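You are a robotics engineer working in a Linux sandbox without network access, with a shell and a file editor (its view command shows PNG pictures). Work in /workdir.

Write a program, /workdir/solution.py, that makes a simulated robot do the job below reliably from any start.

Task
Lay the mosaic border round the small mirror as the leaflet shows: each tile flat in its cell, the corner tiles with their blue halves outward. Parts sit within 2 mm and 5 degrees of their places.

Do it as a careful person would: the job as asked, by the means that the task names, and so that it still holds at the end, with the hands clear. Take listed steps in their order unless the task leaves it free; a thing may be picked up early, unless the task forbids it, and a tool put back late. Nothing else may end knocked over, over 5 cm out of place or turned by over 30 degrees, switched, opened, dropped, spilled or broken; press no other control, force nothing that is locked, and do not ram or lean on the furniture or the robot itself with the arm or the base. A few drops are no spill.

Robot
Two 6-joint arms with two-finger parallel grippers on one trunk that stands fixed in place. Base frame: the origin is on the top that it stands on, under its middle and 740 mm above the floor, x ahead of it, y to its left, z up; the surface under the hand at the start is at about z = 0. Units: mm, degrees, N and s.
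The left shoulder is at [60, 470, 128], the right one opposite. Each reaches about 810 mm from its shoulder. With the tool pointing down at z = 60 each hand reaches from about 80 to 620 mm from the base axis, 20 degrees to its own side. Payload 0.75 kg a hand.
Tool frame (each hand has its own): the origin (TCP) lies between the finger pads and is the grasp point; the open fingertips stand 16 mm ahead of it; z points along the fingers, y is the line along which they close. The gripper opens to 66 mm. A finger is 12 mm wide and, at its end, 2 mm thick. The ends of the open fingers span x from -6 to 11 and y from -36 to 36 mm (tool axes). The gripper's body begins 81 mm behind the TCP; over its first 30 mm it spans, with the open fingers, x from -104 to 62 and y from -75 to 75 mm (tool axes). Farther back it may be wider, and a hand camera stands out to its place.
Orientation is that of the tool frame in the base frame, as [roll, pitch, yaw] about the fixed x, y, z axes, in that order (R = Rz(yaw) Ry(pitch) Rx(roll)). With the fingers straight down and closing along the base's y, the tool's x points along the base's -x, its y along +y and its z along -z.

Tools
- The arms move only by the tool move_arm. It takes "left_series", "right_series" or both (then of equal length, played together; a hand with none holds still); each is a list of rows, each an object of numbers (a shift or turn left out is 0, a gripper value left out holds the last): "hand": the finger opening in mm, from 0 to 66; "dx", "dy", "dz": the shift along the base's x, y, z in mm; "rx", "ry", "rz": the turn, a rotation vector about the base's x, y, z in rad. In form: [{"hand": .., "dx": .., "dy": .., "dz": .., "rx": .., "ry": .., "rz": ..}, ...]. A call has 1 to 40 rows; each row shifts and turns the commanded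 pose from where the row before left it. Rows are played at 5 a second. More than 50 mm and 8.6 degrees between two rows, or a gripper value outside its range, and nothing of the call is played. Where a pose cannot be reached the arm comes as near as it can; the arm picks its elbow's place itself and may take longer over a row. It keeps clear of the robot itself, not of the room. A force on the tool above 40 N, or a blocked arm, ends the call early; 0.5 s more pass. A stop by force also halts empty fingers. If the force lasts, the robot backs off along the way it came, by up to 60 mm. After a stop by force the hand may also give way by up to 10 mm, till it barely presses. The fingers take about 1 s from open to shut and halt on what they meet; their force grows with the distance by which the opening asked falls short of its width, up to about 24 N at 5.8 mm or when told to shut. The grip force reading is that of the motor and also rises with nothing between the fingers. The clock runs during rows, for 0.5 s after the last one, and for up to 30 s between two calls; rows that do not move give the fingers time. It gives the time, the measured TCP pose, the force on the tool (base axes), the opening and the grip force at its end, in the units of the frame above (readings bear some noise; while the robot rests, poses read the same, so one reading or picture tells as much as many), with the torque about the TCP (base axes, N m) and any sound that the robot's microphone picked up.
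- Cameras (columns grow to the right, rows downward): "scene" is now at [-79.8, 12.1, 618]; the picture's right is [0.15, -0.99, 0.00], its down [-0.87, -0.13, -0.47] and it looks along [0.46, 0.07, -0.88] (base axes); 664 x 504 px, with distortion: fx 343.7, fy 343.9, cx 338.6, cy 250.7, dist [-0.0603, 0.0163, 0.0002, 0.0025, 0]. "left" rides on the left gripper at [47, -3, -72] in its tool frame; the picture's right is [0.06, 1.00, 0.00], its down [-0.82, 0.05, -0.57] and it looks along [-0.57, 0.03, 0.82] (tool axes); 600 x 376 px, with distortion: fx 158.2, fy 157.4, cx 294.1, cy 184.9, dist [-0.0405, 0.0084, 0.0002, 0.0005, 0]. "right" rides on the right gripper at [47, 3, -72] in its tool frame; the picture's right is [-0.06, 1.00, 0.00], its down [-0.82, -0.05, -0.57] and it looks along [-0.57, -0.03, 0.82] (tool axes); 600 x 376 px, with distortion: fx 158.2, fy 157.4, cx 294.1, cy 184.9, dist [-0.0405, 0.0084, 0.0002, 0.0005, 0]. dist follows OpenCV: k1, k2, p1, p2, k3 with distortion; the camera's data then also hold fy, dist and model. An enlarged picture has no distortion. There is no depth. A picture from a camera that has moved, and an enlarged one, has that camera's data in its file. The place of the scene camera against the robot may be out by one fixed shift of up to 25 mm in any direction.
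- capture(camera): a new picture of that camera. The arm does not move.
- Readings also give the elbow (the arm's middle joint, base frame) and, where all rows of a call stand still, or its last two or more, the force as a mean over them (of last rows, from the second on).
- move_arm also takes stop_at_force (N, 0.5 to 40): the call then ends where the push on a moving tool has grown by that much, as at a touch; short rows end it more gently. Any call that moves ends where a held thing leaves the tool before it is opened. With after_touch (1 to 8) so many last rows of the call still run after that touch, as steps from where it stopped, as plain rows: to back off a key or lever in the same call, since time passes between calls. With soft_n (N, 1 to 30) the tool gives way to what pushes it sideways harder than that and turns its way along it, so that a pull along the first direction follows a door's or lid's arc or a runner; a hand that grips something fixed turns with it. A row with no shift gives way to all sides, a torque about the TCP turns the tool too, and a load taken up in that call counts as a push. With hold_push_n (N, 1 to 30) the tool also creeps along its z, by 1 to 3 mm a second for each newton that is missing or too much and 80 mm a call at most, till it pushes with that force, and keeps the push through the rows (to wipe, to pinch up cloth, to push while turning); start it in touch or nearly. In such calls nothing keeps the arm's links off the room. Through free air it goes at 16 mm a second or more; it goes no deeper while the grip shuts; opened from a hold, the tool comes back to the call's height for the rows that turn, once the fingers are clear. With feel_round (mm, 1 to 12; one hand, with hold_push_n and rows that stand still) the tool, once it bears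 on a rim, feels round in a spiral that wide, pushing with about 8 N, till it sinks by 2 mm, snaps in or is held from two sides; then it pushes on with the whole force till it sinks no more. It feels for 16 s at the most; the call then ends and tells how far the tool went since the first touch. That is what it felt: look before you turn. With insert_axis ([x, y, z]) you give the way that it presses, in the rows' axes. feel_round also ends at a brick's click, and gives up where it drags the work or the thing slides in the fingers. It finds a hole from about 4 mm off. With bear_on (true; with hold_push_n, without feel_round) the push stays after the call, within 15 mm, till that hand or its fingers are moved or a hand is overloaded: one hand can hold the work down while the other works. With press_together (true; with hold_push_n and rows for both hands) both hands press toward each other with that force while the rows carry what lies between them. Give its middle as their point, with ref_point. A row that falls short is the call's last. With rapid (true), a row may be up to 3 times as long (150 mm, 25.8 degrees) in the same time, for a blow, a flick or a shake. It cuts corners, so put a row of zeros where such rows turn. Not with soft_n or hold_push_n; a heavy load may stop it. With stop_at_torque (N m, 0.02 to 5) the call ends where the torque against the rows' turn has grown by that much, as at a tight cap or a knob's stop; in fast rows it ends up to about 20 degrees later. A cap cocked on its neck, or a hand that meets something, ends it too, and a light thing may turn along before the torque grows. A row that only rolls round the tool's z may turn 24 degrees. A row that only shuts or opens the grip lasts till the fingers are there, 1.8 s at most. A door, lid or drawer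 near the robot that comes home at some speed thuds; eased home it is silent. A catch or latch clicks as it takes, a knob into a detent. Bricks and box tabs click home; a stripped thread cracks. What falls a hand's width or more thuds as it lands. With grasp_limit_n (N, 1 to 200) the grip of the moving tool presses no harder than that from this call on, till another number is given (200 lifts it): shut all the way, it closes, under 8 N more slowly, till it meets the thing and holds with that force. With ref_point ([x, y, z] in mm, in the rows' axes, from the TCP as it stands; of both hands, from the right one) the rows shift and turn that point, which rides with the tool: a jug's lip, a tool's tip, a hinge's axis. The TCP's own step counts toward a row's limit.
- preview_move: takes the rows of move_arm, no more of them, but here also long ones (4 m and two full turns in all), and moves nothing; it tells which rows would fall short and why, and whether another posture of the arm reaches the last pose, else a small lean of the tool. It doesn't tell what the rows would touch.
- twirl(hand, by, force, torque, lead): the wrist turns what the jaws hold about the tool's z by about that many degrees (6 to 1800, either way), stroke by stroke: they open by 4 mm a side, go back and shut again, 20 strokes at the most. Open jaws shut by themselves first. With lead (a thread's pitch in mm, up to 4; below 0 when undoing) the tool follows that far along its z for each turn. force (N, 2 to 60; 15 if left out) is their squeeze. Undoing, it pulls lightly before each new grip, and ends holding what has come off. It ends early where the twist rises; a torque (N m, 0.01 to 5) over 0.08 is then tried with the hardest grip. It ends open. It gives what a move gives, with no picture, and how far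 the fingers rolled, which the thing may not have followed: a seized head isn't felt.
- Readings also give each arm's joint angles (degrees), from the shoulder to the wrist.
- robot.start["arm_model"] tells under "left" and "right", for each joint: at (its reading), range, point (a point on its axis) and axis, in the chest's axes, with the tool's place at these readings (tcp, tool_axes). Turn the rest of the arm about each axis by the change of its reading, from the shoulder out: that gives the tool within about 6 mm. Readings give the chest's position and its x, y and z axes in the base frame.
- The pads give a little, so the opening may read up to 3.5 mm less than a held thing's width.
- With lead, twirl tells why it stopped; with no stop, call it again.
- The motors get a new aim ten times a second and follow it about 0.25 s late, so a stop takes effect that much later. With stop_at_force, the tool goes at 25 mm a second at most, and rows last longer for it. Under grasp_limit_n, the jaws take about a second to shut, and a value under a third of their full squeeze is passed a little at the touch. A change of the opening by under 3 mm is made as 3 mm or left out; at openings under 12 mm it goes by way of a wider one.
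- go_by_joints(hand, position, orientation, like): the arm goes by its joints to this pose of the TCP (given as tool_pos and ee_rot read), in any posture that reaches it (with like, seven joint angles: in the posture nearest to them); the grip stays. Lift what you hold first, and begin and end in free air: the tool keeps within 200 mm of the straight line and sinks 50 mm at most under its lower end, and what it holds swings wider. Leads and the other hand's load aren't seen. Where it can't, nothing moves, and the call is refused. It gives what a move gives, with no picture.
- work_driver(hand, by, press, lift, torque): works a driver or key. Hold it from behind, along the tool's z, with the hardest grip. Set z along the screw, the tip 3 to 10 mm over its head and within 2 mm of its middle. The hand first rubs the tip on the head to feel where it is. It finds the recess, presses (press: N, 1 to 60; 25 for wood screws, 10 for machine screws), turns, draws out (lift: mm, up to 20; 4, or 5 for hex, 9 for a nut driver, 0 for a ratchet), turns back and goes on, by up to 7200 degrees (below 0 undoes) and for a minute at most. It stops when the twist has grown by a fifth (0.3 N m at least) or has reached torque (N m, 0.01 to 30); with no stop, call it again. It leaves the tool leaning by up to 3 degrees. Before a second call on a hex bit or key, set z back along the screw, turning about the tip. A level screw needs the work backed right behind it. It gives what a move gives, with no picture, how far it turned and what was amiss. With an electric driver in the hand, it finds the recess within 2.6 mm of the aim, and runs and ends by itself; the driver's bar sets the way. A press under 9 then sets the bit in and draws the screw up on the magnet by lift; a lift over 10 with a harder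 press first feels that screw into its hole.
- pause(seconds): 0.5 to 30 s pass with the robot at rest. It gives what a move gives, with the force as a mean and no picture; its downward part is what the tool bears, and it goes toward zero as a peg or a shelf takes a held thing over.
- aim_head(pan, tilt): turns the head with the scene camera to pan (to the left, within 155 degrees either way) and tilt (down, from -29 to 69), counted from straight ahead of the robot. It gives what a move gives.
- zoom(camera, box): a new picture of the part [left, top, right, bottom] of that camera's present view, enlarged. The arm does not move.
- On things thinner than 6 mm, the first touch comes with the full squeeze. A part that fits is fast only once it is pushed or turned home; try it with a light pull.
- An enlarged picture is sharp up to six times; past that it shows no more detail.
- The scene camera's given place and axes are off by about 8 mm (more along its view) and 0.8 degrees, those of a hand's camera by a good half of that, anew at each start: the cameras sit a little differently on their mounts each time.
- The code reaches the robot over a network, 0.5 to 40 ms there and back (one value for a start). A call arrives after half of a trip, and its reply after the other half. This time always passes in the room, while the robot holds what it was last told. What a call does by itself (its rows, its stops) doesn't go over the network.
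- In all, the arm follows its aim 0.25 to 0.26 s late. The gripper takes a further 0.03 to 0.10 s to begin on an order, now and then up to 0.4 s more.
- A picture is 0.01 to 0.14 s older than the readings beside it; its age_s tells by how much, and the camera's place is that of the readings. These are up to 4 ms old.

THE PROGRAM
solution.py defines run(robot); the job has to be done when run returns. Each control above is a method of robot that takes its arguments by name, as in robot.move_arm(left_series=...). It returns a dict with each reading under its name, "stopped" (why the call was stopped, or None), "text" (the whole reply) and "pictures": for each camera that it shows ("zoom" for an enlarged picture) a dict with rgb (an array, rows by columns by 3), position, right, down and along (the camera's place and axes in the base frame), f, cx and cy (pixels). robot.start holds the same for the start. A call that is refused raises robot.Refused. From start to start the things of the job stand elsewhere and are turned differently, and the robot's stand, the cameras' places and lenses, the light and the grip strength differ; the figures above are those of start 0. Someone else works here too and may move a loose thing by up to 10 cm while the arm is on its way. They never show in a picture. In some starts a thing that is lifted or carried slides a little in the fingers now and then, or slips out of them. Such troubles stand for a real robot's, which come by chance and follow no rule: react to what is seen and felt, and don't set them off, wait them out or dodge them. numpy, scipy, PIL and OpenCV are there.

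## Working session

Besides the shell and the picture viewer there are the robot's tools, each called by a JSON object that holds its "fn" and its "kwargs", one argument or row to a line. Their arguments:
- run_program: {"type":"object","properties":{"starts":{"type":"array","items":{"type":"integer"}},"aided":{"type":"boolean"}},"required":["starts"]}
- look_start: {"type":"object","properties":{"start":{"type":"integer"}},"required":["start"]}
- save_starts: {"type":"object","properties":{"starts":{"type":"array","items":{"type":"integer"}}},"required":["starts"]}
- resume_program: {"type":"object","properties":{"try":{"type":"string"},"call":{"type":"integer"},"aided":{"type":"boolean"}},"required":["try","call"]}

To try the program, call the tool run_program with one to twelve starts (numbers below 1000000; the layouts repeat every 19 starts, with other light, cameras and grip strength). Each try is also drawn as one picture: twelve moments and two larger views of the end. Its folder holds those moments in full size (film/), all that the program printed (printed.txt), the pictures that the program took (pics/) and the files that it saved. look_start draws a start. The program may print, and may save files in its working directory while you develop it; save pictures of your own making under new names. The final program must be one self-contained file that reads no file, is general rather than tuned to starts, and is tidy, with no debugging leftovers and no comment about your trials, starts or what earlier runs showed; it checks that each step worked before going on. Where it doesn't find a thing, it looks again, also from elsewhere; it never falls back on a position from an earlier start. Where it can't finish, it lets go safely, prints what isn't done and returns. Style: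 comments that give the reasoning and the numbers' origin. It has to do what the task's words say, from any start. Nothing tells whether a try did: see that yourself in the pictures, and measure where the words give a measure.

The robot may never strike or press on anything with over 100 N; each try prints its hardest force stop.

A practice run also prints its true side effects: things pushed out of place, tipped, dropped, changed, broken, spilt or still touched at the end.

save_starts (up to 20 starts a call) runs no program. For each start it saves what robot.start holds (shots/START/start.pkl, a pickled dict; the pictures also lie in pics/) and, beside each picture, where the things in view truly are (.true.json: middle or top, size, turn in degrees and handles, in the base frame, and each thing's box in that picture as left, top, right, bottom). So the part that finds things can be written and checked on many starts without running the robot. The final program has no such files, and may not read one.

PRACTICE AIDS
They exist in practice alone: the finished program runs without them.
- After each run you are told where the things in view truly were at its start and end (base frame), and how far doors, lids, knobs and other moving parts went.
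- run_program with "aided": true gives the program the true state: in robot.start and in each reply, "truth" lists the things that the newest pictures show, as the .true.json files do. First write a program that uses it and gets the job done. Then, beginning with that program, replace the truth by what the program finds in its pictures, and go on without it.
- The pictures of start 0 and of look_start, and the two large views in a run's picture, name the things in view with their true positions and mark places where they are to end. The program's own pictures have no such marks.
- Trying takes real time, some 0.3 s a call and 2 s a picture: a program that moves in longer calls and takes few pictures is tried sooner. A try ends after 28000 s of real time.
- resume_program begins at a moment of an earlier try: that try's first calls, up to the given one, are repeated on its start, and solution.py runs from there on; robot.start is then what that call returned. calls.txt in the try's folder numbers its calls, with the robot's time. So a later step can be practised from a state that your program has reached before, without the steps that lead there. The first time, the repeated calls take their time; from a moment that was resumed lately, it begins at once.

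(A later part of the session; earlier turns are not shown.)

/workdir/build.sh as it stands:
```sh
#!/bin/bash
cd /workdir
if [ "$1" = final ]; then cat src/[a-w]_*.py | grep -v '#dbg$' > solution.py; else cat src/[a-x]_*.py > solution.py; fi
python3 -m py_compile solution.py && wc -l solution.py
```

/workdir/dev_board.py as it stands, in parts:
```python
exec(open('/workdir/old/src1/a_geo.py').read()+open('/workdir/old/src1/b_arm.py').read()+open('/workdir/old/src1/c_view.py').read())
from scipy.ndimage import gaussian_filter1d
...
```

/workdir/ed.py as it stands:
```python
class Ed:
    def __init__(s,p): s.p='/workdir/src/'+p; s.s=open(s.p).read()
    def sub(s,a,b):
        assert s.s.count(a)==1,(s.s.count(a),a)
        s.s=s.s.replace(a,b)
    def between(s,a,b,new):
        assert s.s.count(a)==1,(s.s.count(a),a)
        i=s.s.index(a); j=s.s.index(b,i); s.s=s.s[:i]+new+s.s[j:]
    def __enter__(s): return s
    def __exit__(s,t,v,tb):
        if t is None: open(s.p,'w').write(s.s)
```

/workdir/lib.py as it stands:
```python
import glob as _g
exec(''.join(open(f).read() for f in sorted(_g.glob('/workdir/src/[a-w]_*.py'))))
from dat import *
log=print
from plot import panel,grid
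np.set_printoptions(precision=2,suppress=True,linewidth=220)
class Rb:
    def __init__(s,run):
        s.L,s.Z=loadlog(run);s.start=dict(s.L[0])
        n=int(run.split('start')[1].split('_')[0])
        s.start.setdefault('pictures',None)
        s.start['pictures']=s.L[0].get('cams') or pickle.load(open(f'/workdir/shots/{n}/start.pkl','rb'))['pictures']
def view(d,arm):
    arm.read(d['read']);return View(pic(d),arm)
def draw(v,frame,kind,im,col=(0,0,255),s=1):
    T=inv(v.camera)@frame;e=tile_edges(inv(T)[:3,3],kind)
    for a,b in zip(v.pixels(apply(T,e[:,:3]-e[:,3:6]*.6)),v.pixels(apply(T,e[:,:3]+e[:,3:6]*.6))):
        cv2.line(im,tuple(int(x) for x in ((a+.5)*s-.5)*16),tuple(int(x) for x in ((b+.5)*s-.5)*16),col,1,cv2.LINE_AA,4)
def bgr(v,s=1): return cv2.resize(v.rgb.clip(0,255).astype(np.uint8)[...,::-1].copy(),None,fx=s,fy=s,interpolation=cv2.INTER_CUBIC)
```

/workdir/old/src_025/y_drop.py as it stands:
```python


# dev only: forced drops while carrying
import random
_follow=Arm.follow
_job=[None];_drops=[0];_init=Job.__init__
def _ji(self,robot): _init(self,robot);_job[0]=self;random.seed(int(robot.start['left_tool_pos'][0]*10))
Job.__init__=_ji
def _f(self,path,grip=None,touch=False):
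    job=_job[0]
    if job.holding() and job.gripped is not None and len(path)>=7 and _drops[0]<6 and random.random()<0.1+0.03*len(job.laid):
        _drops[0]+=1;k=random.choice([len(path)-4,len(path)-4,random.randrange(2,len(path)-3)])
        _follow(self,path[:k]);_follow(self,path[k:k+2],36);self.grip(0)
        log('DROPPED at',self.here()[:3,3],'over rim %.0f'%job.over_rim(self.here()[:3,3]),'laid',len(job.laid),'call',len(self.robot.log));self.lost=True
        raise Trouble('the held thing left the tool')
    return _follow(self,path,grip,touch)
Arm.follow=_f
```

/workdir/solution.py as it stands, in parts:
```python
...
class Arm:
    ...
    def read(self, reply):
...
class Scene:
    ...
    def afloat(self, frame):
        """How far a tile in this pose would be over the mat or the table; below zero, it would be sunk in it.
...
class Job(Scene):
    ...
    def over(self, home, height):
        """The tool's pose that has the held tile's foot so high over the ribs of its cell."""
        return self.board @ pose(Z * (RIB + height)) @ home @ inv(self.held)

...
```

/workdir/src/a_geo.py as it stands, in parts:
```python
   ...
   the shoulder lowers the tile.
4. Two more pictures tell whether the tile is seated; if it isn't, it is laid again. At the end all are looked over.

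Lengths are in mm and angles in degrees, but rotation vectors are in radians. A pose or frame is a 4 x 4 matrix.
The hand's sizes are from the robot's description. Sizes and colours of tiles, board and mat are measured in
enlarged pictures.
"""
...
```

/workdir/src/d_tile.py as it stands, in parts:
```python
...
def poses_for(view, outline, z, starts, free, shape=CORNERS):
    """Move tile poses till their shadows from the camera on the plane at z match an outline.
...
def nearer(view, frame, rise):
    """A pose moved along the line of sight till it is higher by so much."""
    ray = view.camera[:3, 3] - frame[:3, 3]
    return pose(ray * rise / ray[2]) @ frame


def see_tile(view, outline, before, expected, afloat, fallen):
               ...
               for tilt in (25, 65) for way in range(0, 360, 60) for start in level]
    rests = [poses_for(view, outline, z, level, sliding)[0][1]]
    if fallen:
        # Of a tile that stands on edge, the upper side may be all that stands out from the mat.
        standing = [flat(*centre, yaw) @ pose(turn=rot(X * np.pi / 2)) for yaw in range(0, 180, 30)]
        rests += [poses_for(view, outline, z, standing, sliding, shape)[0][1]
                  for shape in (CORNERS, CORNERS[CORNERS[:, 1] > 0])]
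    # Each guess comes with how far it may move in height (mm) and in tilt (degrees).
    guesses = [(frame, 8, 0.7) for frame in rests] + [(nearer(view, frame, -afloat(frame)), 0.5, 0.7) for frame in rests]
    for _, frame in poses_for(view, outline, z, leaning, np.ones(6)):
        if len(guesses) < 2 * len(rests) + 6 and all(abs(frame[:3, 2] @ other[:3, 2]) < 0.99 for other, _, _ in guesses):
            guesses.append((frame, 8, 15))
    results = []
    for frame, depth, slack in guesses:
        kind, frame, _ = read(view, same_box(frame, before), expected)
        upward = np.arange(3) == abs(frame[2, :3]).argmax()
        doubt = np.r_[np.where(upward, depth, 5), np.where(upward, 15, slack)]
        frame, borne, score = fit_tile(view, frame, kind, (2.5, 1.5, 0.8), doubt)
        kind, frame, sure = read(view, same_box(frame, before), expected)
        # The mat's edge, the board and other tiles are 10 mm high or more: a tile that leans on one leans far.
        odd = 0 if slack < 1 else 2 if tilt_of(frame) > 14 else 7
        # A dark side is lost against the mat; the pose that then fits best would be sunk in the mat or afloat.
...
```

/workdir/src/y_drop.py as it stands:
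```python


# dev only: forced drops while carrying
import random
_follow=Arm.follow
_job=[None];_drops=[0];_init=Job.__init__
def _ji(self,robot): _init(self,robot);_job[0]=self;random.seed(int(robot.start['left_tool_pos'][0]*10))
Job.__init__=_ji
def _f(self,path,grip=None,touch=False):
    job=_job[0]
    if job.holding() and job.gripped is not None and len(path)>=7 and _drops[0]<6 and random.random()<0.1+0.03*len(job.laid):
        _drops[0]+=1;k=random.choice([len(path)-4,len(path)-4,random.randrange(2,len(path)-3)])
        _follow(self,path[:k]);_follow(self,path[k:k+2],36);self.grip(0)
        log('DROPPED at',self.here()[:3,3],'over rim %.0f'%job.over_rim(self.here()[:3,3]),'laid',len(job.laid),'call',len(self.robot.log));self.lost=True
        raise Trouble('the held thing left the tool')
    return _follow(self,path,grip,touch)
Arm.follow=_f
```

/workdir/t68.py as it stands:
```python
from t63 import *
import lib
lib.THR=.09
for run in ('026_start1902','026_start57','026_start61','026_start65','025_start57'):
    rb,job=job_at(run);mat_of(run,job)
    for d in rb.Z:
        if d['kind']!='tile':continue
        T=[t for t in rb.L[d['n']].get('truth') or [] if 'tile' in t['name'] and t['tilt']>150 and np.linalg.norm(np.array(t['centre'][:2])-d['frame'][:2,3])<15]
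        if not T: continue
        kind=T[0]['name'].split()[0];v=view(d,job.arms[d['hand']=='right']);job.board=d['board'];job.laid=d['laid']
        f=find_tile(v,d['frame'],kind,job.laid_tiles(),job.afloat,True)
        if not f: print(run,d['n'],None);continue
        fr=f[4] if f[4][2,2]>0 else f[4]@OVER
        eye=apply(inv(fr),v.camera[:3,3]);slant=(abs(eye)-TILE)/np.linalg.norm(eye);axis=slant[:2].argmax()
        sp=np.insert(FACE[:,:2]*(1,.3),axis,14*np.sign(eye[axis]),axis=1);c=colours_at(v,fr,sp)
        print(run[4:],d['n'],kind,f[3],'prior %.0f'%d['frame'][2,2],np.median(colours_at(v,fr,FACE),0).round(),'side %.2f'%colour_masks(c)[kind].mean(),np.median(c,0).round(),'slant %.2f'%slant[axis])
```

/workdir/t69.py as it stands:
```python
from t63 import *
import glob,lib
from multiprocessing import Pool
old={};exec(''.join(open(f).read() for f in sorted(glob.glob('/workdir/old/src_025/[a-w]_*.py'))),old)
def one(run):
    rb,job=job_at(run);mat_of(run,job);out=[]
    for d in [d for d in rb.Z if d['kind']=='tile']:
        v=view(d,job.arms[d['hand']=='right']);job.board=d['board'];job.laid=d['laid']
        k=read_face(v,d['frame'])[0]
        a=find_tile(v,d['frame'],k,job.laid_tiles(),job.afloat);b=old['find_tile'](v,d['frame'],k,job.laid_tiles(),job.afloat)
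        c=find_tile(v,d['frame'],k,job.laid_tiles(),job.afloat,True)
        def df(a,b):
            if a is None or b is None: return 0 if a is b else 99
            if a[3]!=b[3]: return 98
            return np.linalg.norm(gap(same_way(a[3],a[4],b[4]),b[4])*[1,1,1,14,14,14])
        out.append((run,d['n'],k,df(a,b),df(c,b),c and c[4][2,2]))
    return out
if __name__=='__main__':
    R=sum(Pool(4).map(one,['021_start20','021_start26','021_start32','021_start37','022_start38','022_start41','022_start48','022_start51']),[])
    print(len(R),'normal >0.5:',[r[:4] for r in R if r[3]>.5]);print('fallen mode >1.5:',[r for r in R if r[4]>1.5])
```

```bash
cd /workdir && cat src/e_board.py src/f_calib.py; cat dr.sh sm.sh
```

```text
# ------------------------------------------------------------------------------------------------------------- Board

BOARD = np.array([99.0, 83.5])  # half sizes
BOARD_Z = 24.0  # the height of the ribs' top when the board lies on the mat
PITCH = 31.0    # from cell to cell
RIB = 2.0       # the height of the ribs between the cells; they are 1.5 mm wide
PLAY = 0.75     # how far a tile can shift from the middle of its cell: (31 - 1.5 - 28) / 2
RING = [(i, j) for i in range(6) for j in range(5) if i in (0, 5) or j in (0, 4)]

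# The leaflet's border seen from above (top row first), and the order of its steps.
PATTERN = ("ctbytc",
           "w....y",
           "b....b",
           "y....w",
           "ctybtc")
ORDER = ("corner", "teal", "yellow", "blue", "white")
KIND = {cell: next(kind for kind in ORDER if kind[0] == PATTERN[4 - cell[1]][cell[0]]) for cell in RING}
OUTWARD = {(5, 4): 0, (0, 4): 1, (0, 0): 2, (5, 0): 3}  # quarter turns that put a corner tile's blue half outward


def is_wood(rgb):
    """The board's wood has about half as much blue as red; a yellow tile has less, the ribs have more."""
    return (rgb[..., 0] > 1.2 * rgb[..., 2]) & (rgb[..., 2] > 0.3 * rgb[..., 0])


def seat(cell):
    """Where a tile lies in a cell, in the board's frame, whose z = 0 is the top of the ribs."""
    return flat((cell[0] - 2.5) * PITCH, (cell[1] - 2) * PITCH, TILE[2] - RIB)


# Points on the ribs' upper edges round each cell, each with the direction along the rib and out of the cell.
RIBS = np.array([np.r_[seat(cell)[:3, 3] * (1, 1, 0) + (TILE[0] + PLAY) * way + s * np.cross(Z, way),
                       np.cross(Z, way), way]
                 for cell, way, s in product(RING, (X, Y, -X, -Y), (-9, -3, 3, 9))])


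def rim_points(eye):
    """Points on the board's outline as an eye sees it; the board is 12 mm thick, its edges rounded by 1.5 mm."""
    rows, radius = [], 1.5
    for outward, half, length in ((X, *BOARD), (-X, *BOARD), (Y, *BOARD[::-1]), (-Y, *BOARD[::-1])):
        along, over = np.cross(Z, outward), eye @ outward < half
        core = outward * (half - radius) - Z * (RIB + (radius if over else 12 - radius))
        normal = unit(np.cross(core - eye, along))
        normal *= np.sign(normal @ outward)
        rows += [np.r_[core + radius * normal + s * along, along, normal, 1 if over else 0.3]
                 for s in np.arange(8 - length, length - 7, 7)]
    return np.array(rows)


def ribs_found(view, frame, ribs, reach):
    """From a cell's floor outward, the rib's top is the first paler thing: its blue is 0.7 of its red, not 0.5."""
    step = max(0.15, 0.3 * apply(frame, ribs[:, :3])[:, 2].mean() / view.f)
    offsets = np.arange(-int(reach / step) - 10, int(reach / step) + 11) * step
    colours = view.across(frame, ribs[:, :3], ribs[:, 3:6], ribs[:, 6:9], offsets, 2.0)
    floor = colours[:, :5].mean(1)
    shares = colours / (floor[:, None] + 1)
    rise = gaussian_filter1d(shares[..., 2] - shares[..., 0], 2, axis=1, order=1)[:, 8:-8] * 5
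    place, height = peak(first_peak(rise, 0.06), offsets[8:-8])
    return place, (height > 0.06) & is_wood(floor)


def rim_found(view, frame, rim, reach):
    """At the outline, wood gives way to the dark mat or to the shade on the table."""
    step = 0.15
    offsets = np.arange(-int(reach / step) - 8, int(reach / step) + 9) * step
    colours = view.across(frame, rim[:, :3], rim[:, 3:6], rim[:, 6:9], offsets, 2.0)
    fall = -gaussian_filter1d(colours[..., 0], 2, axis=1, order=1) * 5 / (colours[..., 0].max(1, keepdims=True) + 20)
    place, height = peak(np.where(is_wood(np.roll(colours, 7, axis=1)), fall, 0)[:, 7:-7], offsets[7:-7])
    return place, height > 0.1


def fit_board(view, board, reaches, doubt, laid=None, marks=None, held=(), expected=None):
    """Refine the board's pose (base frame) on its ribs, its outline and the upper edges of laid tiles.

    laid maps cells to their tiles' poses on the board; of these, marks serve as landmarks (all, if it is None).
    Returns the pose, its covariance, and how many edge points agree with it of how many that should be seen.
    """
    laid, back, tally = laid or {}, inv(view.camera), {}

    def measure(seen, reach):
        eye = inv(seen)[:3, 3]
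        boxes = list(laid.values()) + [inv(view.camera @ seen) @ frame for frame in held]
        tops = [np.zeros((0, 10))]
        # A tile's edge is 3 mm from its neighbour's, so it is of use only when the fit is already near.
        for cell in () if reach >= 2 else laid if marks is None else marks:
            frame = laid[cell]
            edges = tile_edges(apply(inv(frame), eye), KIND[cell])[::2]
            edges = edges[edges[:, 9] == 1]
            tops.append(np.c_[apply(frame, edges[:, :3]), edges[:, 3:6] @ frame[:3, :3].T,
                              edges[:, 6:9] @ frame[:3, :3].T, edges[:, 9]])
        rows, tried = [np.zeros((0, 10))], 0
        for feature, edges in (("rib", RIBS), ("rim", rim_points(eye)), ("top", np.vstack(tops))):
            keep = view.shows(apply(seen, edges[:, :3]))
            for shift in (-3, 0.3) if feature == "rib" else (0,):
                keep &= ~hidden(eye, edges[:, :3] + shift * edges[:, 6:9], boxes, 2.5 * (feature == "top"))
            edges = edges[keep]
            if len(edges) == 0:
                continue
            pixel = apply(seen, edges[:, :3])[:, 2] / view.f
            # Errors are a share of a pixel, plus how well the feature's place on the board is known.
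            if feature == "rib":
                (place, good), error = ribs_found(view, seen, edges, reach), np.hypot(0.08, 0.2 * pixel)
            elif feature == "rim":
                (place, good), error = rim_found(view, seen, edges, reach), np.hypot(0.2, 0.3 * pixel) / edges[:, 9]
            else:
                place, height, _ = steps_found(view, seen, edges, reach, True)
                good, error = height > 0.06, np.hypot(0.35, 0.3 * pixel)
            rows.append(np.c_[edges[:, :6], edges[:, :3] + place[:, None] * edges[:, 6:9], error][good])
            # Where the board overhangs the mat, its outline is wood on wood and may well be missed.
            tried += good.sum() + (~good).sum() * (0.3 if feature == "rim" else 1)
        rows = np.vstack(rows)
        tally.update(tried=round(tried), allowed=np.clip(2 * rows[:, 9], 0.5, 0.8))
        return rows

    expected = board if expected is None else expected
    seen, spread, misfit = fit_edges(back @ board, measure, reaches, back @ expected, doubt)
    return view.camera @ seen, spread, int((abs(misfit) < tally["allowed"]).sum()), tally["tried"]


def spot_board(view):
    """Likely poses of the board, best first: a coloured ring round a colourless mirror, mostly on the grey mat."""
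    step = 3.0
    rgb, valid, places = view.from_above((0, -360), (630, 360), BOARD_Z, step)
    coloured = (np.clip((np.ptp(rgb, axis=2) / (rgb.max(2) + 30) - 0.1) / 0.15, 0, 1) - 0.5) * valid
    x, y = np.meshgrid(*[np.arange(-48, 49) * step] * 2)
    found = []
    for yaw in range(-90, 90, 4):
        local = abs(np.dstack([x, y]) @ flat(0, 0, 0, yaw)[:2, :2])
        out = (local - BOARD).max(2)
        # Rim and cells together are 37 mm wide.
        ring, mirror, around = (out < 0) & (out > -37), (out <= -37) & (out > -62), (out >= 0) & (out < 14)
        stencil = ring / ring.sum() - 0.7 * mirror / mirror.sum() - 0.5 * around / around.sum()
        score = cv2.filter2D(np.float32(coloured), -1, np.float32(stencil), borderType=cv2.BORDER_CONSTANT)
        best = np.unravel_index(score.argmax(), score.shape)
        found.append((score[best], flat(*places[best], yaw)))
    return [frame for score, frame in sorted(found, key=lambda option: -option[0])[:3]]


def cell_state(view, board, cell, tiles):
    """Whether a cell shows its wooden floor ("empty") or a tile's colour ("filled"); None if it can't be seen."""
    home = board @ seat(cell)
    spots = apply(home, [(x, y, -TILE[2]) for x in range(-10, 11, 4) for y in range(-10, 11, 4)])
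    others = [frame for frame in tiles if np.linalg.norm((frame - home)[:3, 3]) > 3]
    points = apply(inv(view.camera), spots)
    points = points[view.shows(points) & ~hidden(view.camera[:3, 3], spots, others)]
    if len(points) < 9:
        return None
    rgb = view.sample(view.pixels(points)[None])[0]
    wood = (rgb[:, 0] > 1.1 * rgb[:, 1]) & (rgb[:, 1] > 1.1 * rgb[:, 2]) & ~colour_masks(rgb)["yellow"]
    log("   cell", cell, len(points), "wood %.2f" % wood.mean()) if len(tiles) > len(others) - 0 and wood.mean() > 0.1 or len(tiles) == len(others) and wood.mean() < 0.95 else None #dbg
    return "empty" if wood.mean() > 0.75 else "filled" if wood.mean() < 0.4 else None


# ------------------------------------------------------------------------------------------------------- Calibration

# How far a hand camera may sit from its given place (5 mm and half a degree, by the robot's description),
# and the opening from its reading (mm).
MOUNT_DOUBT = np.array([5, 5, 5, 0.009, 0.009, 0.009, 0.7])
# The same for the six joints and the two sags (degrees): together they put the hand 2 to 6 degrees off.
JOINT_DOUBT = np.array([2, 1.5, 1.5, 3, 3, 3, 0.7, 0.7])
TIP_DOUBT = 0.2  # a fingertip is found to a pixel, which is 0.2 mm there


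def balance_for(views):
    """Colour gains that make the mat a grey of 60: it fills the darker half of the ground before the robot."""
    rgb = np.concatenate([colours[valid] for colours, valid, _ in
                          (view.from_above((250, -220), (420, 220), 10, 3) for view in views)])
    light = rgb.max(1)
    low, high = np.percentile(light, (10, 55))
    return np.float32(60 / np.median(rgb[(light > low) & (light < high)], 0))


def fingertips(view, mount, within):
    """Rays (x, y at depth 1) to the near inner corners of the two fingertips, seen against something bright.

    Each is a dark wedge that opens from straight down to about 70 degrees outward, and is sought within so many
    pixels of where a camera on that mount would see it.
    """
    light = cv2.GaussianBlur(view.rgb.max(2), (0, 0), 0.8)
    x, y = np.meshgrid(*[np.arange(-24, 25)] * 2)
    columns, rows = np.meshgrid(*map(np.arange, view.size))
    rays = []
    for side in (-1, 1):
        angle = np.degrees(np.arctan2(side * x, y)) % 360
        sectors = [(angle > low) & (angle < high) & (np.hypot(x, y) < 24)
                   for low, high in ((10, 58), (95, 170), (170, 260), (260, 335))]
        dark, *bright = [cv2.filter2D(light, -1, (sector / sector.sum()).astype(np.float32)) for sector in sectors]
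        given = view.pixels(apply(inv(mount), TIP + side * Y * view.opening / 2))
        score = np.min(bright, 0) / (dark + 10) * (np.hypot(columns - given[0], rows - given[1]) < within)
        row, column = np.unravel_index(score.argmax(), score.shape)
        # The wedge's very point is then taken from a patch that is enlarged 4 times.
        patch = cv2.resize(cv2.getRectSubPix(light, (21, 21), (float(column), float(row))), None, fx=4, fy=4)
        inside = np.argwhere(patch <= max((dark + np.min(bright, 0))[row, column] / 2, patch.min()))[:, ::-1]
        depth = inside @ (side, 1)
        tip = (inside[depth <= depth.min() + 2].mean(0) - 41.5) / 4 + (column, row)
        rays.append((tip - view.middle) / view.f)
    return np.array(rays)


def tip_misfit(mount, tips, slack):
    """How far (mm) the fingertips seen lie from where they should, for a camera at this place on the tool."""
    rows = []
    for opening, rays in tips:
        points = apply(inv(mount), [TIP + side * Y * (opening + slack) / 2 for side in (-1, 1)])
        rows.append(points[:, :2] - rays * points[:, 2:])
    return np.ravel(rows)


def fit_mount(arm, tips):
    """The camera's place on the tool that explains the fingertips seen, and the misfit in standard errors."""
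    fit = least_squares(lambda v: np.r_[tip_misfit(arm.given_mount @ nudge(v), tips, v[6]) / TIP_DOUBT,
                                        v / MOUNT_DOUBT], np.zeros(7))
    return arm.given_mount @ nudge(fit.x), np.linalg.norm(fit.fun)


def calibrate(arms, board, sightings, tips):
    """Find each arm's joint errors and camera mount, and the board's pose, from pictures of the board.

    A sighting is (arm, joint readings, board in the camera's frame, its covariance).
    Returns the board's pose and each sighting's misfit in standard errors.
    """
    degree = np.radians(1)
    usual = np.r_[JOINT_DOUBT, MOUNT_DOUBT]
    whiten = []
    for _, _, seen, spread in sightings:
        turn = seen[:3, :3]
        carry = np.block([[turn, np.cross(seen[:3, 3], turn, axis=0)], [0 * turn, turn]])
        # Neighbouring edge points err alike, so a fit's own error is doubled; the arm adds 0.35 mm and 0.1 degree.
        whiten.append(np.linalg.inv(np.linalg.cholesky(
            4 * carry @ spread @ carry.T + np.diag([0.35] * 3 + [0.1 * degree] * 3) ** 2)))
    level = flat(*board[:2, 3], BOARD_Z, yaw_of(board))

    def misfits(x):
        # The board may be anywhere, but lies within about 2 mm and 2 degrees of flat on the mat.
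        rows, place = [], level @ nudge(x[:6] * np.r_[50, 50, 2, 2 * degree, 2 * degree, 20 * degree])
        for arm, part in zip(arms, x[6:].reshape(len(arms), -1) * usual):
            arm.errors, arm.mount = part[:8], arm.given_mount @ nudge(part[8:14])
            rows.append(tip_misfit(arm.mount, tips.get(arm.name, ()), part[14]) / TIP_DOUBT)
        for (arm, q, seen, _), scale in zip(sightings, whiten):
            rows.append(scale @ gap(np.eye(4), inv(arm.tool(q) @ arm.mount) @ place @ inv(seen)))
        return place, rows

    x = least_squares(lambda x: np.concatenate([x, *misfits(x)[1]]), np.zeros(6 + 15 * len(arms)), xtol=1e-3).x
    board, rows = misfits(x)
    return board, [np.sqrt(np.mean(row ** 2)) for row in rows[len(arms):]]
#!/bin/bash
# story of drops without the false candidates: ./dr.sh 026_start57 [from line] [count]
grep -nE "DROPPED|TROUBLE|   tile |set down|  lay|ROBOT SAYS" runs/$1/dbg.txt | awk '/DROPPED/{p=1} p{print} /  lay/{p=0}' | grep -v "held thing left" | sed -e 's/  */ /g' -e 's/borne/b/;s/sure/s/;s/yaw [-0-9.]* //;s/TROUBLE the tile //' -E -e 's/([0-9]\.[0-9])[0-9]*/\1/g' | awk '/isn.t where/{n++;c=$NF;next} {if(n)print "   ("n" x not there, to call "c")";n=0;print}' | cut -c1-140 | tail -n +${2:-1} | head -${3:-60}
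#!/bin/bash
# summary of runs: ./sm.sh 015
for d in runs/$1_start*; do
echo "== $d  $(tail -1 $d/printed.txt)  lays $(grep -c '^  lay' $d/dbg.txt) downs $(grep -c '   down' $d/dbg.txt) setdowns $(grep -c 'set down' $d/dbg.txt) checks $(grep -c '   check' $d/dbg.txt) perched $(grep -c PERCHED $d/dbg.txt)"
grep -nE "TROUBLE|ROBOT SAYS|PERCHED|Traceback|Error" $d/dbg.txt | cut -c1-200
grep -n "   LAID" $d/dbg.txt | grep TRUE | grep -v "tilt 0 z \[22.0, 33.0\]" | head -${2:-3}
done
```

```bash
cd /workdir && (time python3 t69.py) 2>&1 | tail -8 | cut -c1-900; python3 t68.py 2>&1 | tail -30
```

```text
425 normal >0.5: []
fallen mode >1.5: [('021_start32', 1201, 'corner', 0, 99, np.float64(0.9996706437284324)), ('021_start32', 1250, 'white', np.float64(0.0), np.float64(4.374931454731989), np.float64(0.8379015715520111)), ('022_start41', 762, 'white', np.float64(1.0724716923643111e-07), np.float64(43.982297138095674), np.float64(-0.9997170221267405))]

real	1m15.868s
user	2m15.547s
sys	0m2.646s
start1902 451 teal teal prior 1 [134. 133. 126.] side 1.00 [22. 56. 50.] slant 0.24
start1902 455 teal teal prior 1 [109. 109. 104.] side 1.00 [29. 71. 66.] slant 0.24
start1902 458 teal teal prior -1 [89. 87. 81.] side 0.84 [25. 46. 43.] slant 0.06
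start1902 460 teal teal prior -1 [93. 90. 84.] side 0.94 [58. 84. 78.] slant -0.03
start57 302 teal teal prior 1 [103. 102.  95.] side 1.00 [28. 58. 54.] slant 0.23
start57 306 teal teal prior -1 [128. 125. 118.] side 1.00 [29. 63. 58.] slant 0.08
start57 308 teal teal prior -1 [104. 102.  95.] side 1.00 [37. 58. 54.] slant -0.00
start61 416 teal teal prior 1 [108. 107. 104.] side 0.97 [17. 42. 39.] slant 0.24
start61 419 teal teal prior -1 [135. 132. 125.] side 1.00 [33. 59. 55.] slant 0.07
start61 427 teal teal prior 1 [99. 98. 95.] side 0.61 [15. 39. 36.] slant 0.22
start61 430 teal teal prior -1 [124. 121. 115.] side 0.98 [34. 56. 52.] slant 0.07
start61 432 teal teal prior -1 [126. 123. 117.] side 0.03 [107. 118. 111.] slant -0.04
start61 578 yellow yellow prior 1 [99. 99. 96.] side 0.98 [59. 44. 17.] slant 0.29
start61 581 yellow yellow prior -1 [75. 73. 69.] side 0.44 [39. 31. 17.] slant 0.06
start61 583 yellow yellow prior -1 [90. 87. 82.] side 0.61 [91. 76. 47.] slant -0.03
start61 941 blue blue prior 1 [124. 123. 118.] side 1.00 [20. 29. 51.] slant 0.21
start61 945 blue blue prior -1 [98. 94. 86.] side 1.00 [30. 36. 58.] slant 0.07
start61 947 blue blue prior -1 [115. 110. 101.] side 0.56 [68. 73. 95.] slant 0.01
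start65 553 teal teal prior 1 [105. 101.  93.] side 0.45 [75. 93. 73.] slant 0.24
start65 556 teal teal prior -1 [145. 143. 135.] side 0.00 [134. 145. 131.] slant -0.07
start65 561 teal teal prior -1 [137. 135. 126.] side 0.03 [120. 138. 124.] slant -0.03
start65 639 teal teal prior 1 [121. 116. 107.] side 0.19 [ 96. 107.  82.] slant 0.18
start65 642 teal teal prior -1 [141. 138. 129.] side 0.00 [107. 114. 102.] slant -0.04
start57 594 teal teal prior 1 [102. 100.  94.] side 1.00 [27. 63. 60.] slant 0.23
start57 640 teal teal prior 1 [113. 112. 105.] side 1.00 [20. 48. 43.] slant 0.22
start57 730 teal teal prior 1 [94. 93. 87.] side 1.00 [23. 49. 46.] slant 0.23
start57 822 teal teal prior 1 [101.  99.  93.] side 0.48 [15. 38. 34.] slant 0.23
start57 1048 teal teal prior 1 [124. 122. 115.] side 0.70 [12. 39. 35.] slant 0.38
start57 1094 teal teal prior 1 [122. 120. 112.] side 1.00 [27. 67. 63.] slant 0.23
start57 1366 teal teal prior 1 [112. 110. 103.] side 1.00 [19. 63. 59.] slant 0.38
```

```bash
cd /workdir && cat > /tmp/e1.py <<'EOF'
from ed import Ed
with Ed('d_tile.py') as e:
    e.sub('''    guesses = [(frame, 8, 0.7) for frame in rests] + [(nearer(view, frame, -afloat(frame)), 0.5, 0.7) for frame in rests]
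    for _, frame in poses_for(view, outline, z, leaning, np.ones(6)):
        if len(guesses) < 2 * len(rests) + 6 and all(abs(frame[:3, 2] @ other[:3, 2]) < 0.99 for other, _, _ in guesses):
''','''    guesses = [(frame, 8, 0.7) for frame in rests]
    guesses += [(nearer(view, frame, -afloat(frame)), 0.5, 0.7) for frame in rests]
    most = len(guesses) + 6
    for _, frame in poses_for(view, outline, z, leaning, np.ones(6)):
        if len(guesses) < most and all(abs(frame[:3, 2] @ other[:3, 2]) < 0.99 for other, _, _ in guesses):
''')
with Ed('a_geo.py') as e:
    e.sub('''4. Two more pictures tell whether the tile is seated; if it isn't, it is laid again. At the end all are looked over.
''','''4. Two more pictures tell whether the tile is seated; if it isn't, it is laid again. At the end all are looked over.

A tile that slips out of the fingers is sought near where it fell. If it lies face down it is stood on edge, and from
there it is laid face up.
''')
EOF
PYTHONPATH=.:$PYTHONPATH python3 /tmp/e1.py && ./build.sh final && awk 'length>120 {print FILENAME": "FNR": "length}' solution.py; python3 -m pyflakes solution.py 2>&1 | head; python3 - <<'EOF'
import ast,re,collections
src=open('/workdir/solution.py').read()
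t=ast.parse(src)
names=[]
for n in ast.walk(t):
    if isinstance(n,(ast.FunctionDef,ast.ClassDef)): names.append(n.name)
for n in t.body:
    if isinstance(n,ast.Assign):
        for x in ast.walk(n):
            if isinstance(x,ast.Name) and isinstance(x.ctx,ast.Store): names.append(x.id)
for n in ast.walk(t):
    if isinstance(n,ast.Attribute) and isinstance(n.ctx,ast.Store): names.append(n.attr)
for n in sorted(set(names)):
    if len(re.findall(r'\b'+n+r'\b',src))<2: print('unused',n)
# unused locals
for f in ast.walk(t):
    if isinstance(f,ast.FunctionDef):
        st={x.id for x in ast.walk(f) if isinstance(x,ast.Name) and isinstance(x.ctx,ast.Store)}|{a.arg for a in f.args.args}
        ld={x.id for x in ast.walk(f) if isinstance(x,ast.Name) and isinstance(x.ctx,ast.Load)}
        u=st-ld-{'_','self'}
        if u: print(f.name,u)
EOF
grep -nE "dbg|log\(|mark\(|trial|truth|earlier run|starts? [0-9]" solution.py
```

```text
1831 solution.py
python3.13: No module named pyflakes
unused run
486:    red, green, blue = np.log(np.moveaxis(rgb, -1, 0) + 4)
511:        edges = cv2.morphologyEx(np.log(rgb + 20), cv2.MORPH_GRADIENT, np.ones((3, 3), np.uint8)).max(-1) > 0.09
```

```bash
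cd /workdir && cp solution.py old/final_028.py && sed -i 's/_drops\[0\]<6/_drops[0]<4/' src/y_drop.py && cat src/[a-y]_*.py > solution.py && python3 -m py_compile solution.py
```

```text
(no output)
```

{"fn": "run_program", "kwargs": {
  "starts": [65,43,50],
  "aided": true
}}

```text
start 65: the program crashed; ended at 233 s after 187 calls; force stops 0; side effects: none; picture: runs/028_start65/film.png
truly, at the start (base frame, mm): small mirror board middle [261.0, -5.0, 17.0], turned -179.0 degrees; two-colour corner tile middle [223.0, 287.0, 16.0], turned -90.0 degrees; two-colour corner tile middle [405.0, -213.0, 16.0], turned -91.0 degrees; two-colour corner tile middle [418.0, -49.0, 16.0], turned 123.0 degrees; two-colour corner tile middle [434.0, 319.0, 16.0], turned 113.0 degrees; teal mosaic tile middle [432.0, 228.0, 16.0], turned -15.0 degrees; yellow mosaic tile middle [285.0, 283.0, 16.0], turned 113.0 degrees; blue mosaic tile middle [324.0, -215.0, 16.0], turned 66.0 degrees; teal mosaic tile middle [276.0, -203.0, 16.0], turned -97.0 degrees; yellow mosaic tile middle [228.0, 126.0, 16.0], turned -85.0 degrees; blue mosaic tile middle [227.0, 229.0, 16.0], turned 114.0 degrees; white mosaic tile middle [429.0, 156.0, 16.0], turned -177.0 degrees; teal mosaic tile middle [206.0, -180.0, 11.0], turned -180.0 degrees; yellow mosaic tile middle [280.0, -139.0, 16.0], turned 75.0 degrees; blue mosaic tile middle [362.0, 211.0, 16.0], turned -169.0 degrees; teal mosaic tile middle [358.0, 135.0, 16.0], turned 61.0 degrees
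truly, at the end (base frame, mm): small mirror board middle [261.0, -5.0, 17.0], turned -179.0 degrees; two-colour corner tile middle [185.0, -68.0, 28.0], turned 1.0 degrees; two-colour corner tile middle [226.0, 33.0, 30.0], turned -86.0 degrees; two-colour corner tile middle [339.0, -66.0, 28.0], turned 91.0 degrees; two-colour corner tile middle [337.0, 59.0, 28.0], turned -179.0 degrees; teal mosaic tile middle [432.0, 228.0, 16.0], turned -15.0 degrees; yellow mosaic tile middle [285.0, 283.0, 16.0], turned 113.0 degrees; blue mosaic tile middle [324.0, -215.0, 16.0], turned 66.0 degrees; teal mosaic tile middle [276.0, -203.0, 16.0], turned -97.0 degrees; yellow mosaic tile middle [228.0, 126.0, 16.0], turned -85.0 degrees; blue mosaic tile middle [227.0, 229.0, 16.0], turned 114.0 degrees; white mosaic tile middle [429.0, 156.0, 16.0], turned -177.0 degrees; teal mosaic tile middle [206.0, -180.0, 11.0], turned -180.0 degrees; yellow mosaic tile middle [280.0, -139.0, 16.0], turned 75.0 degrees; blue mosaic tile middle [362.0, 211.0, 16.0], turned -169.0 degrees; teal mosaic tile middle [358.0, 135.0, 16.0], turned 61.0 degrees
Trying again: the held thing left the tool
Traceback (most recent call last):
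  File "solution.py", line 1906, in run
    try: _run(robot)
         ~~~~^^^^^^^
  File "solution.py", line 1868, in run
    job.work()
    ~~~~~~~~^^
  File "solution.py", line 1843, in work
    if self.pick(tile) and tile.kind == kind:
       ~~~~~~~~~^^^^^^
  File "solution.py", line 1546, in pick
    self.inspect(arm, tile)
    ~~~~~~~~~~~~^^^^^^^^^^^
  File "solution.py", line 1336, in inspect
    fit = find_tile(view, tile.frame, tile.kind, self.laid_tiles(), self.afloat, fallen)
  File "solution.py", line 742, in find_tile
    for white in ((80, 0.7), (100, 0.85), (60, 0.85), (125, 0.85), (80, 0.85), (160, 0.85)) + (None,) * fallen:
                                                                                              ~~~~~~~~^~~~~~~~
TypeError: can't multiply sequence by non-int of type 'numpy.bool'

start 43: the program crashed; ended at 172 s after 134 calls; force stops 0; side effects: none; picture: runs/028_start43/film.png
truly, at the start (base frame, mm): small mirror board middle [335.0, 8.0, 17.0], turned -90.0 degrees; two-colour corner tile middle [387.0, 322.0, 16.0], turned -93.0 degrees; two-colour corner tile middle [405.0, -213.0, 16.0], turned -91.0 degrees; two-colour corner tile middle [335.0, -213.0, 16.0], turned -81.0 degrees; two-colour corner tile middle [298.0, 290.0, 16.0], turned -104.0 degrees; teal mosaic tile middle [417.0, 213.0, 16.0], turned -139.0 degrees; yellow mosaic tile middle [219.0, 343.0, 12.0], turned -58.0 degrees; blue mosaic tile middle [408.0, -165.0, 16.0], turned -176.0 degrees; teal mosaic tile middle [466.0, -267.0, 12.0], turned -138.0 degrees; yellow mosaic tile middle [216.0, -7.0, 16.0], turned 14.0 degrees; blue mosaic tile middle [265.0, 229.0, 16.0], turned -87.0 degrees; white mosaic tile middle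 [405.0, 163.0, 16.0], turned 7.0 degrees; teal mosaic tile middle [393.0, -282.0, 16.0], turned 91.0 degrees; blue mosaic tile middle [335.0, 229.0, 16.0], turned -86.0 degrees; teal mosaic tile middle [219.0, 173.0, 16.0], turned -125.0 degrees; yellow mosaic tile middle [218.0, -112.0, 16.0], turned -22.0 degrees
truly, at the end (base frame, mm): small mirror board middle [335.0, 8.0, 17.0], turned -90.0 degrees; two-colour corner tile middle [310.0, 185.0, 16.0], turned -91.0 degrees; two-colour corner tile middle [405.0, -213.0, 16.0], turned -91.0 degrees; two-colour corner tile middle [335.0, -213.0, 16.0], turned -81.0 degrees; two-colour corner tile middle [396.0, 86.0, 28.0], turned -180.0 degrees; teal mosaic tile middle [417.0, 213.0, 16.0], turned -139.0 degrees; yellow mosaic tile middle [219.0, 343.0, 12.0], turned -58.0 degrees; blue mosaic tile middle [408.0, -165.0, 16.0], turned -176.0 degrees; teal mosaic tile middle [466.0, -267.0, 12.0], turned -138.0 degrees; yellow mosaic tile middle [216.0, -7.0, 16.0], turned 14.0 degrees; blue mosaic tile middle [265.0, 229.0, 16.0], turned -87.0 degrees; white mosaic tile middle [405.0, 163.0, 16.0], turned 7.0 degrees; teal mosaic tile middle [393.0, -282.0, 16.0], turned 91.0 degrees; blue mosaic tile middle [335.0, 229.0, 16.0], turned -86.0 degrees; teal mosaic tile middle [219.0, 173.0, 16.0], turned -125.0 degrees; yellow mosaic tile middle [218.0, -112.0, 16.0], turned -22.0 degrees
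Trying again: the held thing left the tool
Traceback (most recent call last):
  File "solution.py", line 1906, in run
    try: _run(robot)
         ~~~~^^^^^^^
  File "solution.py", line 1868, in run
    job.work()
    ~~~~~~~~^^
  File "solution.py", line 1843, in work
    if self.pick(tile) and tile.kind == kind:
       ~~~~~~~~~^^^^^^
  File "solution.py", line 1546, in pick
    self.inspect(arm, tile)
    ~~~~~~~~~~~~^^^^^^^^^^^
  File "solution.py", line 1336, in inspect
    fit = find_tile(view, tile.frame, tile.kind, self.laid_tiles(), self.afloat, fallen)
  File "solution.py", line 742, in find_tile
    for white in ((80, 0.7), (100, 0.85), (60, 0.85), (125, 0.85), (80, 0.85), (160, 0.85)) + (None,) * fallen:
                                                                                              ~~~~~~~~^~~~~~~~
TypeError: can't multiply sequence by non-int of type 'numpy.bool'

start 50: the program crashed; ended at 349 s after 308 calls; force stops 0; side effects: none; picture: runs/028_start50/film.png
truly, at the start (base frame, mm): small mirror board middle [275.0, 62.0, 17.0], turned -180.0 degrees; two-colour corner tile middle [385.0, 367.0, 16.0], turned 77.0 degrees; two-colour corner tile middle [365.0, -50.0, 16.0], turned 88.0 degrees; two-colour corner tile middle [285.0, -163.0, 16.0], turned -81.0 degrees; two-colour corner tile middle [211.0, 368.0, 16.0], turned -175.0 degrees; teal mosaic tile middle [355.0, 279.0, 16.0], turned 88.0 degrees; yellow mosaic tile middle [307.0, 341.0, 16.0], turned -103.0 degrees; blue mosaic tile middle [351.0, -138.0, 16.0], turned -147.0 degrees; teal mosaic tile middle [150.0, -179.0, 6.0], turned -90.0 degrees; yellow mosaic tile middle [174.0, 185.0, 16.0], turned 3.0 degrees; blue mosaic tile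 middle [236.0, 266.0, 16.0], turned 42.0 degrees; white mosaic tile middle [398.0, 226.0, 16.0], turned 3.0 degrees; teal mosaic tile middle [357.0, -238.0, 16.0], turned -85.0 degrees; yellow mosaic tile middle [108.0, -99.0, 6.0], turned -35.0 degrees; blue mosaic tile middle [285.0, 279.0, 16.0], turned -86.0 degrees; teal mosaic tile middle [296.0, 181.0, 16.0], turned 45.0 degrees
truly, at the end (base frame, mm): small mirror board middle [275.0, 62.0, 17.0], turned -180.0 degrees; two-colour corner tile middle [352.0, 1.0, 28.0], turned 91.0 degrees; two-colour corner tile middle [198.0, -1.0, 28.0], turned 0.0 degrees; two-colour corner tile middle [197.0, 123.0, 28.0], turned -89.0 degrees; two-colour corner tile middle [352.0, 124.0, 28.0], turned -180.0 degrees; teal mosaic tile middle [355.0, 279.0, 16.0], turned 88.0 degrees; yellow mosaic tile middle [307.0, 341.0, 16.0], turned -103.0 degrees; blue mosaic tile middle [351.0, -138.0, 16.0], turned -147.0 degrees; teal mosaic tile middle [217.0, -38.0, 22.0], turned -35.0 degrees; yellow mosaic tile middle [174.0, 185.0, 16.0], turned 3.0 degrees; blue mosaic tile middle [236.0, 266.0, 16.0], turned 42.0 degrees; white mosaic tile middle [398.0, 226.0, 16.0], turned 3.0 degrees; teal mosaic tile middle [321.0, 0.0, 28.0], turned -180.0 degrees; yellow mosaic tile middle [108.0, -99.0, 6.0], turned -35.0 degrees; blue mosaic tile middle [285.0, 279.0, 16.0], turned -86.0 degrees; teal mosaic tile middle [296.0, 181.0, 16.0], turned 45.0 degrees
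Trying again: the held thing left the tool
Traceback (most recent call last):
  File "solution.py", line 1906, in run
    try: _run(robot)
         ~~~~^^^^^^^
  File "solution.py", line 1868, in run
    job.work()
    ~~~~~~~~^^
  File "solution.py", line 1843, in work
    if self.pick(tile) and tile.kind == kind:
       ~~~~~~~~~^^^^^^
  File "solution.py", line 1546, in pick
    self.inspect(arm, tile)
    ~~~~~~~~~~~~^^^^^^^^^^^
  File "solution.py", line 1336, in inspect
    fit = find_tile(view, tile.frame, tile.kind, self.laid_tiles(), self.afloat, fallen)
  File "solution.py", line 742, in find_tile
    for white in ((80, 0.7), (100, 0.85), (60, 0.85), (125, 0.85), (80, 0.85), (160, 0.85)) + (None,) * fallen:
                                                                                              ~~~~~~~~^~~~~~~~
TypeError: can't multiply sequence by non-int of type 'numpy.bool'
```

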